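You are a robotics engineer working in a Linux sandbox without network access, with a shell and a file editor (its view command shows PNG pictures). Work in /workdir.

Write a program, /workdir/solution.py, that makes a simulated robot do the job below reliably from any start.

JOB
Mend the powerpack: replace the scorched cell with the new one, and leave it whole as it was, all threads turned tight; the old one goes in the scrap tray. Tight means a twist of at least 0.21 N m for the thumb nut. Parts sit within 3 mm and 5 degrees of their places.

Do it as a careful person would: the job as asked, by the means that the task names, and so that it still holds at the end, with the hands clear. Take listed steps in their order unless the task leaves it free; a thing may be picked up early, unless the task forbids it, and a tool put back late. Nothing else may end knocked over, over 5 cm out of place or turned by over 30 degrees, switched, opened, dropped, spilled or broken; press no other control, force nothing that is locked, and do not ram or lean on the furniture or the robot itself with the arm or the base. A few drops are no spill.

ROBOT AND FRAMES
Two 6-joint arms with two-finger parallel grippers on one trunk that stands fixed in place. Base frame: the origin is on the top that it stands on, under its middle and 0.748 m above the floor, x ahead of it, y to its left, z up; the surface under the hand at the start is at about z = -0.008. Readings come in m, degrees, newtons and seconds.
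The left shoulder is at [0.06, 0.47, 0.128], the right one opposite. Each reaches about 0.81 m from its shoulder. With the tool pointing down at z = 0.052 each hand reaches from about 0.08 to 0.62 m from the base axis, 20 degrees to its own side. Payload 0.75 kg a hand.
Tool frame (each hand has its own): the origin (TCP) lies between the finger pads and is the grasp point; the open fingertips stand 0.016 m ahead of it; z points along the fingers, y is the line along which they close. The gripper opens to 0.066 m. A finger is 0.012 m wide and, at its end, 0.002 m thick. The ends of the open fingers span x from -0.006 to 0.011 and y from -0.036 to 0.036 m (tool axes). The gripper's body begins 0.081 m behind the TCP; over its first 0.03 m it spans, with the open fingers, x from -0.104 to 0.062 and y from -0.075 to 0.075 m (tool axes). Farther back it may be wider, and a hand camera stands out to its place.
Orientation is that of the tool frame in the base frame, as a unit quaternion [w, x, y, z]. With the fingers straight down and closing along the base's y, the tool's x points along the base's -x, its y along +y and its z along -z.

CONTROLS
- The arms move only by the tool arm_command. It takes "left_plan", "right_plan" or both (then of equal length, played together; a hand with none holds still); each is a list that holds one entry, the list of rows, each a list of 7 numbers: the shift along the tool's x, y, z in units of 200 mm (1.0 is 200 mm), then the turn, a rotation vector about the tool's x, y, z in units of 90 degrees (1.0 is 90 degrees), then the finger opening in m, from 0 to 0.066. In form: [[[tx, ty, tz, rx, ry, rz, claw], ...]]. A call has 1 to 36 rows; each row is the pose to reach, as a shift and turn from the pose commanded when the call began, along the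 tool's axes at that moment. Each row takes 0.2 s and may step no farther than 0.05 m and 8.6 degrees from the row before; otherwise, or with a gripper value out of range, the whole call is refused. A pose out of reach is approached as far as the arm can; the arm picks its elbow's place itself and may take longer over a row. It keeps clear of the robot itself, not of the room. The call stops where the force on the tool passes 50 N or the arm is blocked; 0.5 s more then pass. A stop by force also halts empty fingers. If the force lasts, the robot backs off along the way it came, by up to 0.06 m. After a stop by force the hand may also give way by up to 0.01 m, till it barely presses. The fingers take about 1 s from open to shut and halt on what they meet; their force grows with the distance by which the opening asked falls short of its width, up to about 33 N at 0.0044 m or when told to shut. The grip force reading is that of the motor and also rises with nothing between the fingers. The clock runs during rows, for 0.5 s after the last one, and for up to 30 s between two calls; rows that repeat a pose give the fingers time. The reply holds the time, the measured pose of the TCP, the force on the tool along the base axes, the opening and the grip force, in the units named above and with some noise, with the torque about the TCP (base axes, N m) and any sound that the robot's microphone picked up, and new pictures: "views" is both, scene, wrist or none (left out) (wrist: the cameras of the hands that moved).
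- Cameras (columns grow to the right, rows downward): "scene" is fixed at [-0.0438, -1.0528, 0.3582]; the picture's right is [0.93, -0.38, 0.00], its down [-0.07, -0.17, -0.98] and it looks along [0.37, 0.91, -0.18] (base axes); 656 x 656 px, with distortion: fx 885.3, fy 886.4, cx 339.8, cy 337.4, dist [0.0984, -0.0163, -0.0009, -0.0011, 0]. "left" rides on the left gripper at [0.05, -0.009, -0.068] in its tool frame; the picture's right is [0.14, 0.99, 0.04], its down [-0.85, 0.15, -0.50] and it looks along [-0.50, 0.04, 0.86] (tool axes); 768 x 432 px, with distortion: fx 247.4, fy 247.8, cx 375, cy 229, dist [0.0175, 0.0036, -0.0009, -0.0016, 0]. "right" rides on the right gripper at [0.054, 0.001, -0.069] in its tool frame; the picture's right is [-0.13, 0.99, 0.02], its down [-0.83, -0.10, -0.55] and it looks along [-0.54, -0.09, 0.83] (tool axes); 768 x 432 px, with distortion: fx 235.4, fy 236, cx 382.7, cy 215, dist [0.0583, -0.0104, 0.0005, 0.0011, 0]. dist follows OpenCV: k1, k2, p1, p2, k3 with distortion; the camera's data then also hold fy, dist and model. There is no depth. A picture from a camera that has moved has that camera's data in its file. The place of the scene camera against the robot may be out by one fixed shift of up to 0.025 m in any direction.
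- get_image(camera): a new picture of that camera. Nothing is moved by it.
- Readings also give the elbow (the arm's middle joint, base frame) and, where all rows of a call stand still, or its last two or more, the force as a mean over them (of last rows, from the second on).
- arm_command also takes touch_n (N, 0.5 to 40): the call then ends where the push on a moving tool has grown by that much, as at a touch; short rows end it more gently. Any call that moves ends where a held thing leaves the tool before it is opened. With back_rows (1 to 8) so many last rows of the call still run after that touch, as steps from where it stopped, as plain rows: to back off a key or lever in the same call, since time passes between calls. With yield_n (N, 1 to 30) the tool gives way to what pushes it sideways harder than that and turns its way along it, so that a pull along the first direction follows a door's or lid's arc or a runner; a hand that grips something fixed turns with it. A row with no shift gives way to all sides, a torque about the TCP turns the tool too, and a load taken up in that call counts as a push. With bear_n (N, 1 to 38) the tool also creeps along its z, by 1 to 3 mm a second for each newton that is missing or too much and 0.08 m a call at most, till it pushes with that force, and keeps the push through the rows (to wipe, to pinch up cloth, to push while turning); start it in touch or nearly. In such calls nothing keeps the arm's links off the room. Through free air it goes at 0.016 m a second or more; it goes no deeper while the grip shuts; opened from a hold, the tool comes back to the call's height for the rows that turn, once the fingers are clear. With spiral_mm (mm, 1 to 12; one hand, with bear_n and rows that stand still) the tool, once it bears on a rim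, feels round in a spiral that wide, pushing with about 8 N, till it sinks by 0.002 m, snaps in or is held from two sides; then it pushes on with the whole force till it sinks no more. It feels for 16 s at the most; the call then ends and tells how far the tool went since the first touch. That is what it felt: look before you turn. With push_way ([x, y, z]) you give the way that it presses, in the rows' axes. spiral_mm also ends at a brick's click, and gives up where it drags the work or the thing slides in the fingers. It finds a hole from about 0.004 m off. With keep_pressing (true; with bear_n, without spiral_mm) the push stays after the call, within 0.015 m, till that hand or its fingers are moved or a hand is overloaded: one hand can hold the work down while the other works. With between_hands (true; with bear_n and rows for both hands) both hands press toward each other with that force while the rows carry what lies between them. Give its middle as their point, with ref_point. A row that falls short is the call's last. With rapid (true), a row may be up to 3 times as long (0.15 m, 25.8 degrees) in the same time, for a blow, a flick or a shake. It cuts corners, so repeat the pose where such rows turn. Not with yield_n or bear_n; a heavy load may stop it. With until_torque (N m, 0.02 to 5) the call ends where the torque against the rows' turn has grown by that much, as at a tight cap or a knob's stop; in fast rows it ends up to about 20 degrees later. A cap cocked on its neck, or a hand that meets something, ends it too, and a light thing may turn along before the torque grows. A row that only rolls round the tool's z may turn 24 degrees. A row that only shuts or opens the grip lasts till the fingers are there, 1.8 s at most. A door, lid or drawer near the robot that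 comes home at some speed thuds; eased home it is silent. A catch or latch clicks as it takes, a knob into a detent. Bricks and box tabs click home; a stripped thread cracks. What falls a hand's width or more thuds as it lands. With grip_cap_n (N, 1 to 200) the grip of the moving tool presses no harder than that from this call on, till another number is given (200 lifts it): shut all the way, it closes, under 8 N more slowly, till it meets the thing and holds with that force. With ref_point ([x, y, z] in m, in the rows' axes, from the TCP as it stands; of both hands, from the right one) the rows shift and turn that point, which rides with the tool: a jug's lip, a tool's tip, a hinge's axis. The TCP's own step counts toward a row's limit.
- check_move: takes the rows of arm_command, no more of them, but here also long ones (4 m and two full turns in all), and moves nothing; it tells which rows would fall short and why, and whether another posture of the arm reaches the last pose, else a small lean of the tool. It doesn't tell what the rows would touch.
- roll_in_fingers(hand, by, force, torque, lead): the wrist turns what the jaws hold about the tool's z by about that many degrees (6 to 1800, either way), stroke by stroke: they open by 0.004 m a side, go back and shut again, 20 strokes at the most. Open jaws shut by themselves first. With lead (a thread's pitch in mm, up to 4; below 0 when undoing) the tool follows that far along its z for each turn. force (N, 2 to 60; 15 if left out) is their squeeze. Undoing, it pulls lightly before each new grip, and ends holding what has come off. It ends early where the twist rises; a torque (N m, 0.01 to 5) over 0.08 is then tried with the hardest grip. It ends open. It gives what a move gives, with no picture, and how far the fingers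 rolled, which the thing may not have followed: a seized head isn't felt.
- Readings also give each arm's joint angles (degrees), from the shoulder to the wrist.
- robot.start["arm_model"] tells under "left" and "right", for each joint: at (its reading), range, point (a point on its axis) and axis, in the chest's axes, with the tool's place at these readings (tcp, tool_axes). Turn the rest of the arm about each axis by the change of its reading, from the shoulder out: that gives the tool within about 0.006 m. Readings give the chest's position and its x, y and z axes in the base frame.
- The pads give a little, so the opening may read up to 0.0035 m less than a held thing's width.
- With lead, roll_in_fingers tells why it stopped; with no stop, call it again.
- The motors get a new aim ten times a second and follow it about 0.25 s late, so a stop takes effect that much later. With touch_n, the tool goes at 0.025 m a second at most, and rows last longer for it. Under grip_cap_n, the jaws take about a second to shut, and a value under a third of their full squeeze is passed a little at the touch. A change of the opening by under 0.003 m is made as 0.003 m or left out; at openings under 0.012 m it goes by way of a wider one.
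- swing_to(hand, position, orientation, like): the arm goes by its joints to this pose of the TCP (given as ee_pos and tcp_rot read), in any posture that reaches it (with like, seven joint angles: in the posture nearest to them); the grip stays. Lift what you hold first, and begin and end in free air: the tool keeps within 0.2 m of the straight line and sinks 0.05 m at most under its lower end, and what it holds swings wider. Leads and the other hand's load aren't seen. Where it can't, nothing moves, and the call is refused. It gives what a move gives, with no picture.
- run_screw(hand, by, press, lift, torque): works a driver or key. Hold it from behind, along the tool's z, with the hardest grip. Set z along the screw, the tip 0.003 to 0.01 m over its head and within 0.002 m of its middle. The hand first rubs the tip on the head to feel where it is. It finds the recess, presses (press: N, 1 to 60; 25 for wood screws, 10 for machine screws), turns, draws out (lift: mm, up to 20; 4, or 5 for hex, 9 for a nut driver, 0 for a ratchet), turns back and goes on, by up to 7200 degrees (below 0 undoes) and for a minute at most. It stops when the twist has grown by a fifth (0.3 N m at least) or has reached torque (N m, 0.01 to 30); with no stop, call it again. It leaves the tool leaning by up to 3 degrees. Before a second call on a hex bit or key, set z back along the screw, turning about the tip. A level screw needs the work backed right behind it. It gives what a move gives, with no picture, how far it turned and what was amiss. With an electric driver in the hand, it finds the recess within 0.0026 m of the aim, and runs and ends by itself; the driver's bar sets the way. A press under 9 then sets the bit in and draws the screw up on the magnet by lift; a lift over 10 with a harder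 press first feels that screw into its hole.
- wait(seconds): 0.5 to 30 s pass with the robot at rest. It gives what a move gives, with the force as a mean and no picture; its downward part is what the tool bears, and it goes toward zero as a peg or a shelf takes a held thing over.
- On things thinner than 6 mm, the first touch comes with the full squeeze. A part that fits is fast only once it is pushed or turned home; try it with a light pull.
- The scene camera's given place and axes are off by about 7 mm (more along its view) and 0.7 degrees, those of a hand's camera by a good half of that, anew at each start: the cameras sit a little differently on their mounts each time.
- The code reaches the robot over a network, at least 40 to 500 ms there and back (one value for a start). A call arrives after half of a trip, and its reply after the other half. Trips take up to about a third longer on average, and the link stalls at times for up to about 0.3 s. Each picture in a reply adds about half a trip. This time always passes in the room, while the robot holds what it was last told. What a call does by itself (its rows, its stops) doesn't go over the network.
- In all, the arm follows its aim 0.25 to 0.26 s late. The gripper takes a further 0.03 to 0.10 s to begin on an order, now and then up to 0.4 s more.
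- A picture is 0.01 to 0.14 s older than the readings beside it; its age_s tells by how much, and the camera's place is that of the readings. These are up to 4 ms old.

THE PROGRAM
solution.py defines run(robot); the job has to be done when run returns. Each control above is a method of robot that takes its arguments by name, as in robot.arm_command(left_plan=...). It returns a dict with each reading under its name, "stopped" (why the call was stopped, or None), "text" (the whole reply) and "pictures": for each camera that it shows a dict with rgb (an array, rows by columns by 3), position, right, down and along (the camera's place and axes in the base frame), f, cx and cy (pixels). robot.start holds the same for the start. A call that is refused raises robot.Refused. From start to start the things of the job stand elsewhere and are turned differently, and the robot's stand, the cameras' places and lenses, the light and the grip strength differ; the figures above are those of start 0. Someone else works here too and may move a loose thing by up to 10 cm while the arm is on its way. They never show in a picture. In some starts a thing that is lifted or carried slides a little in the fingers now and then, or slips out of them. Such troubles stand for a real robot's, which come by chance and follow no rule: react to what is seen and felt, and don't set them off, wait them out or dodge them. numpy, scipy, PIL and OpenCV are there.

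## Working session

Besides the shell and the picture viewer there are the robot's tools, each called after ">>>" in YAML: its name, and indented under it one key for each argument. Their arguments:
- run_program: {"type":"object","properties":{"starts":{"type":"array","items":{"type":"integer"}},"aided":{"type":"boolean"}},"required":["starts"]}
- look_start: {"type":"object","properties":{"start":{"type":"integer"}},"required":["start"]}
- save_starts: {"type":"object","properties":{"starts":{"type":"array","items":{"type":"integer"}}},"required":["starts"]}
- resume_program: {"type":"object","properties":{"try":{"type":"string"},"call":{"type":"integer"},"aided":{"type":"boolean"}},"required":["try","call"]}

Start 0 reads:
time_s: 0.0
left_ee_pos: [0.3489, 0.2916, 0.2542]
left_tcp_rot: [-0.004, 0.0, 1.0, 0.004]
left_wrist_force: [0.1, 0.0, 0.1]
left_wrist_torque: [-0.05, 0.0, 0.0]
left_finger_gap: 0.066
left_finger_force: 0.0
left_joint angles: [31.7, -3.2, 0.0, 88.8, 0.0, 95.0, 31.6]
left_elbow: [0.097, 0.4471, 0.4308]
right_ee_pos: [0.3478, -0.0685, 0.2522]
right_tcp_rot: [-0.004, 0.0, 1.0, -0.006]
right_wrist_force: [0.0, -0.2, 0.5]
right_wrist_torque: [0.02, 0.0, 0.0]
right_finger_gap: 0.066
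right_finger_force: 0.1
right_joint angles: [54.4, 34.0, 0.0, 34.8, 0.0, 112.0, 54.3]
right_elbow: [0.1859, -0.294, 0.3431]
chest position: [0.0, -0.0, 0.1281]
chest axes: [[1.0, -0.0004, 0.0], [0.0004, 1.0, 0.0], [0.0, 0.0, 1.0]]
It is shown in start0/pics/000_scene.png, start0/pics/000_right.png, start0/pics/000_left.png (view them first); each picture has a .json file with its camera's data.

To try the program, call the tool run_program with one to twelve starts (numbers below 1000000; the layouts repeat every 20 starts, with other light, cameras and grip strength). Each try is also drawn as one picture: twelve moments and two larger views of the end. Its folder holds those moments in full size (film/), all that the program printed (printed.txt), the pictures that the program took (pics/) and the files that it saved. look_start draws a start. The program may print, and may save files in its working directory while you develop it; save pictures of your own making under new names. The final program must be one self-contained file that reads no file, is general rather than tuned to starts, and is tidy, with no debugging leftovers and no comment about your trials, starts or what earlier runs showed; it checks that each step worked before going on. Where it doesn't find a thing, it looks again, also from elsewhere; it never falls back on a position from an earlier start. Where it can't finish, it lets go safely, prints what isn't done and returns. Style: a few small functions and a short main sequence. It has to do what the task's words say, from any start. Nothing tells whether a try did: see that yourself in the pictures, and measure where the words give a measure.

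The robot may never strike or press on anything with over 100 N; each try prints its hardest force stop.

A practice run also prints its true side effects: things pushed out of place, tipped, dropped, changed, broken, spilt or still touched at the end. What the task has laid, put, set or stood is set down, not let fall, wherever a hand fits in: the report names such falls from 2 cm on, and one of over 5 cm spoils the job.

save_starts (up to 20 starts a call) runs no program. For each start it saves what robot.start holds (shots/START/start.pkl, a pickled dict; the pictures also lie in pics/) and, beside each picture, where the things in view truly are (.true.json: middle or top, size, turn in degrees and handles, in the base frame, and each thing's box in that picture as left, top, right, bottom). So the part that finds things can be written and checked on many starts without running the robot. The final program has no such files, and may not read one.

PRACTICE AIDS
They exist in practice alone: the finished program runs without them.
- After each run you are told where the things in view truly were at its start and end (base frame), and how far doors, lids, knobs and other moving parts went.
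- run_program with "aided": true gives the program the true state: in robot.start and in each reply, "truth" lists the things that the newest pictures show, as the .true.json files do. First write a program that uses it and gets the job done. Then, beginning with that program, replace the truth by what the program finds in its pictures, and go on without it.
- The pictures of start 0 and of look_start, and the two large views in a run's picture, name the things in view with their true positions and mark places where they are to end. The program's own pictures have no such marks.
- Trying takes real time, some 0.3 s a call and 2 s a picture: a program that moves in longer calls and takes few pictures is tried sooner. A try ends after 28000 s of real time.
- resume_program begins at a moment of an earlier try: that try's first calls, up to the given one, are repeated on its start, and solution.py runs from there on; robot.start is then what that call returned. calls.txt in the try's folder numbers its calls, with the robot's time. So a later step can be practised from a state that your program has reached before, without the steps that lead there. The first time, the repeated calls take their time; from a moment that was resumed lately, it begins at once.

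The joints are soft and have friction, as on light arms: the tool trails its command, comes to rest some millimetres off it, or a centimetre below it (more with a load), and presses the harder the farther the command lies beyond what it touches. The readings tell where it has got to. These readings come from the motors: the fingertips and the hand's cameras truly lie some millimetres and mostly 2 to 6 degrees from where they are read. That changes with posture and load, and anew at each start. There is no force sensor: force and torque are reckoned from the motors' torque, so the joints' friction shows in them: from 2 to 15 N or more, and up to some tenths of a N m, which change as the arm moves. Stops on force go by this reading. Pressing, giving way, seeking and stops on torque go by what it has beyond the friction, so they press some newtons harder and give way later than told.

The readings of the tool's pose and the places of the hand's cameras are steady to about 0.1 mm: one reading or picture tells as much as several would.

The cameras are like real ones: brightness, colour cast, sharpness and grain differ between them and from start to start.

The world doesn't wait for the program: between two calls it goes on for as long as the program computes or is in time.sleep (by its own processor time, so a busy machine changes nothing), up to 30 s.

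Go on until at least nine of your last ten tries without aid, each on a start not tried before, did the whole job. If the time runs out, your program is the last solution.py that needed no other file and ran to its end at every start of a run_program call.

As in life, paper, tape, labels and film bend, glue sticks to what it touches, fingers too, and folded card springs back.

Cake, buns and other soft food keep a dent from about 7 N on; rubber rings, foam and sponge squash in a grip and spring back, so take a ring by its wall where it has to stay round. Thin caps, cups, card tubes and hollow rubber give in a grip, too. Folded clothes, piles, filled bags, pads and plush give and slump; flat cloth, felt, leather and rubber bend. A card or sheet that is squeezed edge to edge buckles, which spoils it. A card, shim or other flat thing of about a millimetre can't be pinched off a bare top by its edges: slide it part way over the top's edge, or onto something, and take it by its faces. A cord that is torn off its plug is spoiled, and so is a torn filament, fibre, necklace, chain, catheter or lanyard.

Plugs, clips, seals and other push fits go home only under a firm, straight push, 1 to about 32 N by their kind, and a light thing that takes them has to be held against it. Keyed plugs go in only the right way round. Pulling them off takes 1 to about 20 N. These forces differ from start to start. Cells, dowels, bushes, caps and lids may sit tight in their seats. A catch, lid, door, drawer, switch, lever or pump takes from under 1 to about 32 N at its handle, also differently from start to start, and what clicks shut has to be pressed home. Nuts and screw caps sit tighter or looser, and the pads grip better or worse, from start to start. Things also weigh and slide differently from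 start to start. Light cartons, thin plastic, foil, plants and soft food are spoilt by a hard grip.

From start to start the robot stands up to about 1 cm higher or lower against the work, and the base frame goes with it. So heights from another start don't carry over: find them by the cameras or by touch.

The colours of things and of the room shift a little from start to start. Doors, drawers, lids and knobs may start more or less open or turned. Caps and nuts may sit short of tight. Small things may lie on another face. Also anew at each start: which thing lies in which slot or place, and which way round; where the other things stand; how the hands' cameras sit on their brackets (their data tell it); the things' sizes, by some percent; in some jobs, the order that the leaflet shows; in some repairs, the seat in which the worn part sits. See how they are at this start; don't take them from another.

```bash
cd /workdir && ls -laR . | head -50 && cat start0/pics/*.json; nproc; python3 -V
```

```text
.:
total 16
drwxr-xr-x  4 agent agent 4096 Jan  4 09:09 .
drwxr-xr-x 22 root  root  4096 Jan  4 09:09 ..
drwxr-xr-x  2 agent agent 4096 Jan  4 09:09 pics
drwxr-xr-x  3 agent agent 4096 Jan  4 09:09 start0

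./pics:
total 8
drwxr-xr-x 2 agent agent 4096 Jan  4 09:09 .
drwxr-xr-x 4 agent agent 4096 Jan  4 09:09 ..

./start0:
total 12
drwxr-xr-x 3 agent agent 4096 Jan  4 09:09 .
drwxr-xr-x 4 agent agent 4096 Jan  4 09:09 ..
drwxr-xr-x 2 agent agent 4096 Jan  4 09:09 pics

./start0/pics:
total 1580
drwxr-xr-x 2 agent agent   4096 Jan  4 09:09 .
drwxr-xr-x 3 agent agent   4096 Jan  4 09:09 ..
-rw-r--r-- 1 agent agent    276 Jan  1  1970 000_left.json
-rw-r--r-- 1 agent agent 429307 Jan  1  1970 000_left.png
-rw-r--r-- 1 agent agent    279 Jan  1  1970 000_right.json
-rw-r--r-- 1 agent agent 506397 Jan  1  1970 000_right.png
-rw-r--r-- 1 agent agent    279 Jan  1  1970 000_scene.json
-rw-r--r-- 1 agent agent 655599 Jan  1  1970 000_scene.png
{"position": [0.2997, 0.2824, 0.3217], "right": [-0.145, 0.9888, -0.0337], "down": [0.8576, 0.1426, 0.4942], "along": [0.4935, 0.0428, -0.8687], "f": 247.4, "cx": 375.0, "cy": 229.0, "fy": 247.8, "dist": [0.0175, 0.0036, -0.0009, -0.0016, 0], "model": "radial", "age_s": 0.02}{"position": [0.2933, -0.0671, 0.3213], "right": [0.1335, 0.9906, -0.0286], "down": [0.8318, -0.0963, 0.5468], "along": [0.5389, -0.0968, -0.8368], "f": 235.4, "cx": 382.7, "cy": 215.0, "fy": 236.0, "dist": [0.0583, -0.0104, 0.0005, 0.0011, 0], "model": "radial", "age_s": 0.042}{"position": [-0.0438, -1.0528, 0.3582], "right": [0.9269, -0.3754, 0.0], "down": [-0.0686, -0.1695, -0.9831], "along": [0.369, 0.9113, -0.1829], "f": 885.3, "cx": 339.8, "cy": 337.4, "fy": 886.4, "dist": [0.0984, -0.0163, -0.0009, -0.0011, 0], "model": "radial", "age_s": 0.071}2
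Python 3.13.15
```

View /workdir/start0/pics/000_scene.png

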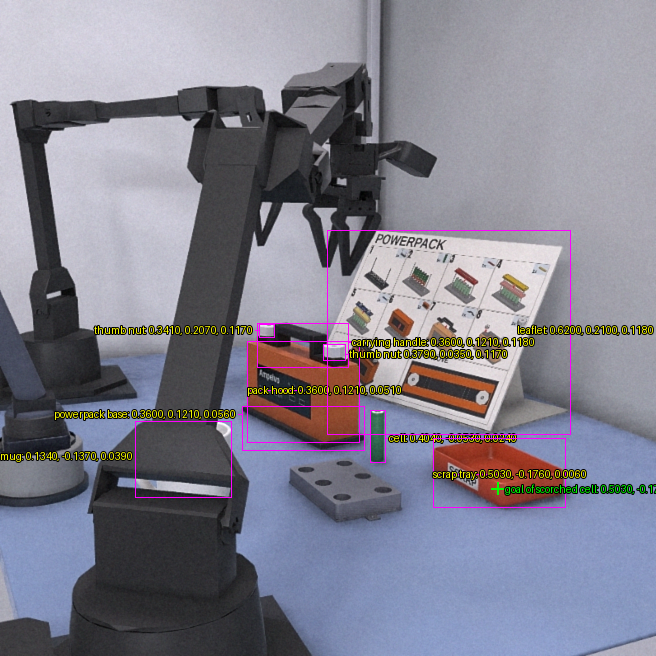

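View /workdir/start0/pics/000_right.png

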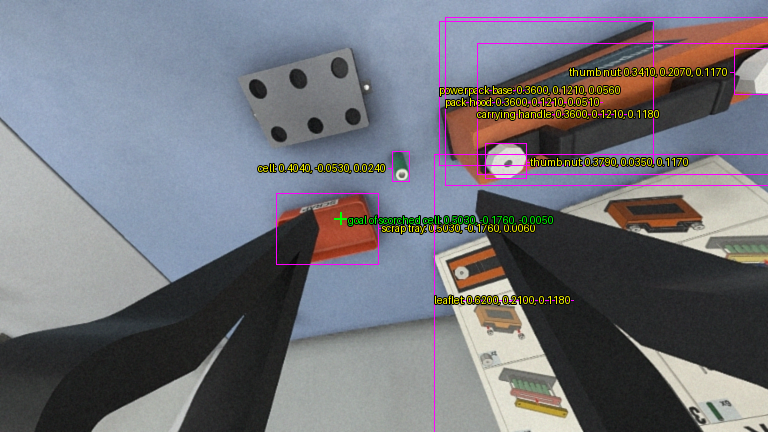

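View /workdir/start0/pics/000_left.png

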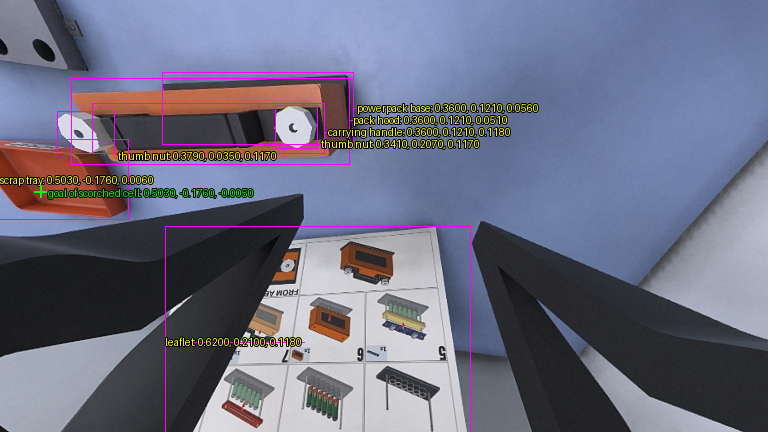

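>>> save_starts:
  starts: [0,1,2,3,4,5,6,7,8,9,10,11,12,13,14,15,16,17,18,19]

```text
shots/0: start.pkl, pics/000_scene.true.json, pics/000_right.true.json, pics/000_left.true.json
shots/1: start.pkl, pics/000_scene.true.json, pics/000_right.true.json, pics/000_left.true.json
shots/2: start.pkl, pics/000_scene.true.json, pics/000_right.true.json, pics/000_left.true.json
shots/3: start.pkl, pics/000_scene.true.json, pics/000_right.true.json, pics/000_left.true.json
shots/4: start.pkl, pics/000_scene.true.json, pics/000_right.true.json, pics/000_left.true.json
shots/5: start.pkl, pics/000_scene.true.json, pics/000_right.true.json, pics/000_left.true.json
shots/6: start.pkl, pics/000_scene.true.json, pics/000_right.true.json, pics/000_left.true.json
shots/7: start.pkl, pics/000_scene.true.json, pics/000_right.true.json, pics/000_left.true.json
shots/8: start.pkl, pics/000_scene.true.json, pics/000_right.true.json, pics/000_left.true.json
shots/9: start.pkl, pics/000_scene.true.json, pics/000_right.true.json, pics/000_left.true.json
shots/10: start.pkl, pics/000_scene.true.json, pics/000_right.true.json, pics/000_left.true.json
shots/11: start.pkl, pics/000_scene.true.json, pics/000_right.true.json, pics/000_left.true.json
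shots/12: start.pkl, pics/000_scene.true.json, pics/000_right.true.json, pics/000_left.true.json
shots/13: start.pkl, pics/000_scene.true.json, pics/000_right.true.json, pics/000_left.true.json
shots/14: start.pkl, pics/000_scene.true.json, pics/000_right.true.json, pics/000_left.true.json
shots/15: start.pkl, pics/000_scene.true.json, pics/000_right.true.json, pics/000_left.true.json
shots/16: start.pkl, pics/000_scene.true.json, pics/000_right.true.json, pics/000_left.true.json
shots/17: start.pkl, pics/000_scene.true.json, pics/000_right.true.json, pics/000_left.true.json
shots/18: start.pkl, pics/000_scene.true.json, pics/000_right.true.json, pics/000_left.true.json
shots/19: start.pkl, pics/000_scene.true.json, pics/000_right.true.json, pics/000_left.true.json
```

```bash
cd /workdir && ls shots/0 shots/0/pics && cat shots/0/pics/000_scene.true.json && python3 -c "
import pickle
d=pickle.load(open('shots/0/start.pkl','rb'))
for k,v in d.items():
    if k=='pictures':
        for c,p in v.items(): print(c,{a:(b if a!='rgb' else b.shape) for a,b in p.items()})
    else: print(k,v)
"; pip list 2>/dev/null
```

```text
shots/0:
pics
start.pkl

shots/0/pics:
000_left.json
000_left.png
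000_left.true.json
000_right.json
000_right.png
000_right.true.json
000_scene.json
000_scene.png
000_scene.true.json
{"time_s": 0.0, "things": [{"name": "powerpack base", "centre": [0.36, 0.121, 0.056], "size": [0.22, 0.072, 0.13], "yaw": -78.0, "tilt": 0, "foot_top_z": [-0.008, 0.121], "box": [242, 406, 364, 450]}, {"name": "cell", "centre": [0.404, -0.053, 0.024], "size": [0.018, 0.018, 0.065], "yaw": 66.0, "tilt": 0, "foot_top_z": [-0.008, 0.057], "box": [370, 410, 385, 462]}, {"name": "pack hood", "centre": [0.36, 0.121, 0.051], "size": [0.212, 0.056, 0.099], "yaw": -78.0, "tilt": 0, "foot_top_z": [0.002, 0.101], "box": [247, 341, 359, 442]}, {"name": "carrying handle", "centre": [0.36, 0.121, 0.118], "size": [0.208, 0.024, 0.034], "yaw": -78.0, "tilt": 0, "foot_top_z": [0.101, 0.135], "box": [257, 323, 348, 367]}, {"name": "thumb nut", "centre": [0.341, 0.207, 0.117], "size": [0.029, 0.029, 0.017], "yaw": -78.0, "tilt": 0, "foot_top_z": [0.109, 0.126], "box": [259, 324, 274, 337]}, {"name": "thumb nut", "centre": [0.379, 0.035, 0.117], "size": [0.029, 0.029, 0.017], "yaw": -78.0, "tilt": 0, "foot_top_z": [0.109, 0.126], "box": [323, 344, 345, 360]}, {"name": "pack scrap", "top": [0.503, -0.176, -0.005], "size": [0.134, 0.089], "yaw": -84.0}, {"name": "mug", "centre": [0.134, -0.137, 0.039], "size": [0.116, 0.078, 0.095], "yaw": 141.0, "tilt": 0, "foot_top_z": [-0.008, 0.087], "handles": [[0.092, -0.104, 0.047]], "box": [135, 421, 231, 497]}, {"name": "scrap tray", "centre": [0.503, -0.176, 0.006], "size": [0.14, 0.095, 0.029], "yaw": -84.0, "tilt": 0, "foot_top_z": [-0.008, 0.021], "box": [433, 438, 565, 507]}, {"name": "leaflet", "centre": [0.62, 0.21, 0.118], "size": [0.402, 0.184, 0.254], "yaw": -72.0, "tilt": 0, "foot_top_z": [-0.008, 0.245], "box": [327, 230, 570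, 434]}]}stopped None
text time_s: 0.0
left_ee_pos: [0.3489, 0.2916, 0.2542]
left_tcp_rot: [-0.004, 0.0, 1.0, 0.004]
left_wrist_force: [0.1, 0.0, 0.1]
left_wrist_torque: [-0.05, 0.0, 0.0]
left_finger_gap: 0.066
left_finger_force: 0.0
left_joint angles: [31.7, -3.2, 0.0, 88.8, 0.0, 95.0, 31.6]
left_elbow: [0.097, 0.4471, 0.4308]
right_ee_pos: [0.3478, -0.0685, 0.2522]
right_tcp_rot: [-0.004, 0.0, 1.0, -0.006]
right_wrist_force: [0.0, -0.2, 0.5]
right_wrist_torque: [0.02, 0.0, 0.0]
right_finger_gap: 0.066
right_finger_force: 0.1
right_joint angles: [54.4, 34.0, 0.0, 34.8, 0.0, 112.0, 54.3]
right_elbow: [0.1859, -0.294, 0.3431]
chest position: [0.0, -0.0, 0.1281]
chest axes: [[1.0, -0.0004, 0.0], [0.0004, 1.0, 0.0], [0.0, 0.0, 1.0]]
time_s 0.0
left_ee_pos [0.3489, 0.2916, 0.2542]
left_tcp_rot [-0.004, 0.0, 1.0, 0.004]
left_wrist_force [0.1, 0.0, 0.1]
left_wrist_torque [-0.05, 0.0, 0.0]
left_finger_gap 0.066
left_finger_force 0.0
left_joint angles [31.7, -3.2, 0.0, 88.8, 0.0, 95.0, 31.6]
left_elbow [0.097, 0.4471, 0.4308]
right_ee_pos [0.3478, -0.0685, 0.2522]
right_tcp_rot [-0.004, 0.0, 1.0, -0.006]
right_wrist_force [0.0, -0.2, 0.5]
right_wrist_torque [0.02, 0.0, 0.0]
right_finger_gap 0.066
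right_finger_force 0.1
right_joint angles [54.4, 34.0, 0.0, 34.8, 0.0, 112.0, 54.3]
right_elbow [0.1859, -0.294, 0.3431]
chest position [0.0, -0.0, 0.1281]
chest axes [[1.0, -0.0004, 0.0], [0.0004, 1.0, 0.0], [0.0, 0.0, 1.0]]
scene {'position': array([-0.0438, -1.0528,  0.3582]), 'right': array([ 0.9269, -0.3754,  0.    ]), 'down': array([-0.0686, -0.1695, -0.9831]), 'along': array([ 0.369 ,  0.9113, -0.1829]), 'f': 885.3, 'cx': 339.8, 'cy': 337.4, 'fy': 886.4, 'dist': array([ 0.0984, -0.0163, -0.0009, -0.0011,  0.    ]), 'model': 'radial', 'age_s': 0.071, 'rgb': (656, 656, 3)}
right {'position': array([ 0.2933, -0.0671,  0.3213]), 'right': array([ 0.1335,  0.9906, -0.0286]), 'down': array([ 0.8318, -0.0963,  0.5468]), 'along': array([ 0.5389, -0.0968, -0.8368]), 'f': 235.4, 'cx': 382.7, 'cy': 215.0, 'fy': 236.0, 'dist': array([ 0.0583, -0.0104,  0.0005,  0.0011,  0.    ]), 'model': 'radial', 'age_s': 0.042, 'rgb': (432, 768, 3)}
left {'position': array([0.2997, 0.2824, 0.3217]), 'right': array([-0.145 ,  0.9888, -0.0337]), 'down': array([0.8576, 0.1426, 0.4942]), 'along': array([ 0.4935,  0.0428, -0.8687]), 'f': 247.4, 'cx': 375.0, 'cy': 229.0, 'fy': 247.8, 'dist': array([ 0.0175,  0.0036, -0.0009, -0.0016,  0.    ]), 'model': 'radial', 'age_s': 0.02, 'rgb': (432, 768, 3)}
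arm_model {'left': {'at': [31.7, -3.18, 0.01, 88.8, -0.02, 95.04, 31.63], 'range': [[-175.0, 175.0], [-104.0, 70.0], [0.0, 0.0], [2.0, 178.0], [-175.0, 175.0], [-105.0, 126.0], [-175.0, 175.0]], 'point': [[0.06, 0.47, -0.048], [0.06, 0.47, 0.0], [0.06, 0.47, 0.0], [0.0964, 0.4475, 0.3029], [0.2661, 0.3427, 0.3182], [0.3509, 0.2903, 0.3258], [0.3499, 0.2909, 0.2211]], 'axis': [[0.0, 0.0, -1.0], [0.5255, 0.8508, 0.0], [0.0, 0.0, 0.0], [0.5255, 0.8508, 0.0], [-0.8483, 0.524, -0.0764], [0.5255, 0.8508, 0.0003], [0.0096, -0.0063, 0.9999]], 'slides': [False, False, False, False, False, False, False], 'tcp': [0.3491, 0.2915, 0.1261], 'tool_axes': [[-1.0, 0.0004, 0.0088], [0.0005, 1.0, 0.0063], [-0.0088, 0.0063, -0.9999]]}, 'right': {'at': [54.36, 34.0, 0.0, 34.84, 0.0, 111.97, 54.27], 'range': [[-175.0, 175.0], [-104.0, 70.0], [0.0, 0.0], [2.0, 178.0], [-175.0, 175.0], [-105.0, 126.0], [-175.0, 175.0]], 'point': [[0.06, -0.47, -0.048], [0.06, -0.47, 0.0], [0.06, -0.47, 0.0], [0.1865, -0.2936, 0.2155], [0.2952, -0.142, 0.2877], [0.3495, -0.0662, 0.3238], [0.3487, -0.0674, 0.219]], 'axis': [[0.0, 0.0, 1.0], [-0.8127, 0.5827, 0.0], [0.0, 0.0, 0.0], [-0.8127, 0.5827, 0.0], [0.5434, 0.7579, 0.361], [-0.8127, 0.5827, 0.0001], [-0.0083, -0.0114, -0.9999]], 'slides': [False, False, False, False, False, False, False], 'tcp': [0.3479, -0.0685, 0.1241], 'tool_axes': [[-1.0, -0.0007, 0.0075], [-0.0008, 0.9999, -0.0114], [-0.0075, -0.0114, -0.9999]]}}
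```

```bash
cd /workdir && python3 -c "
from PIL import Image
import numpy as np
for name,rng in (('a',range(0,9)),('b',range(9,18))):
    W=Image.new('RGB',(656*3,500*3))
    for j,i in enumerate(rng):
        W.paste(Image.open(f'shots/{i}/pics/000_scene.png').crop((0,120,656,620)),((j%3)*656,(j//3)*500))
    W.save(f'/tmp/scene_{name}.png')
"
```

```text
(no output)
```

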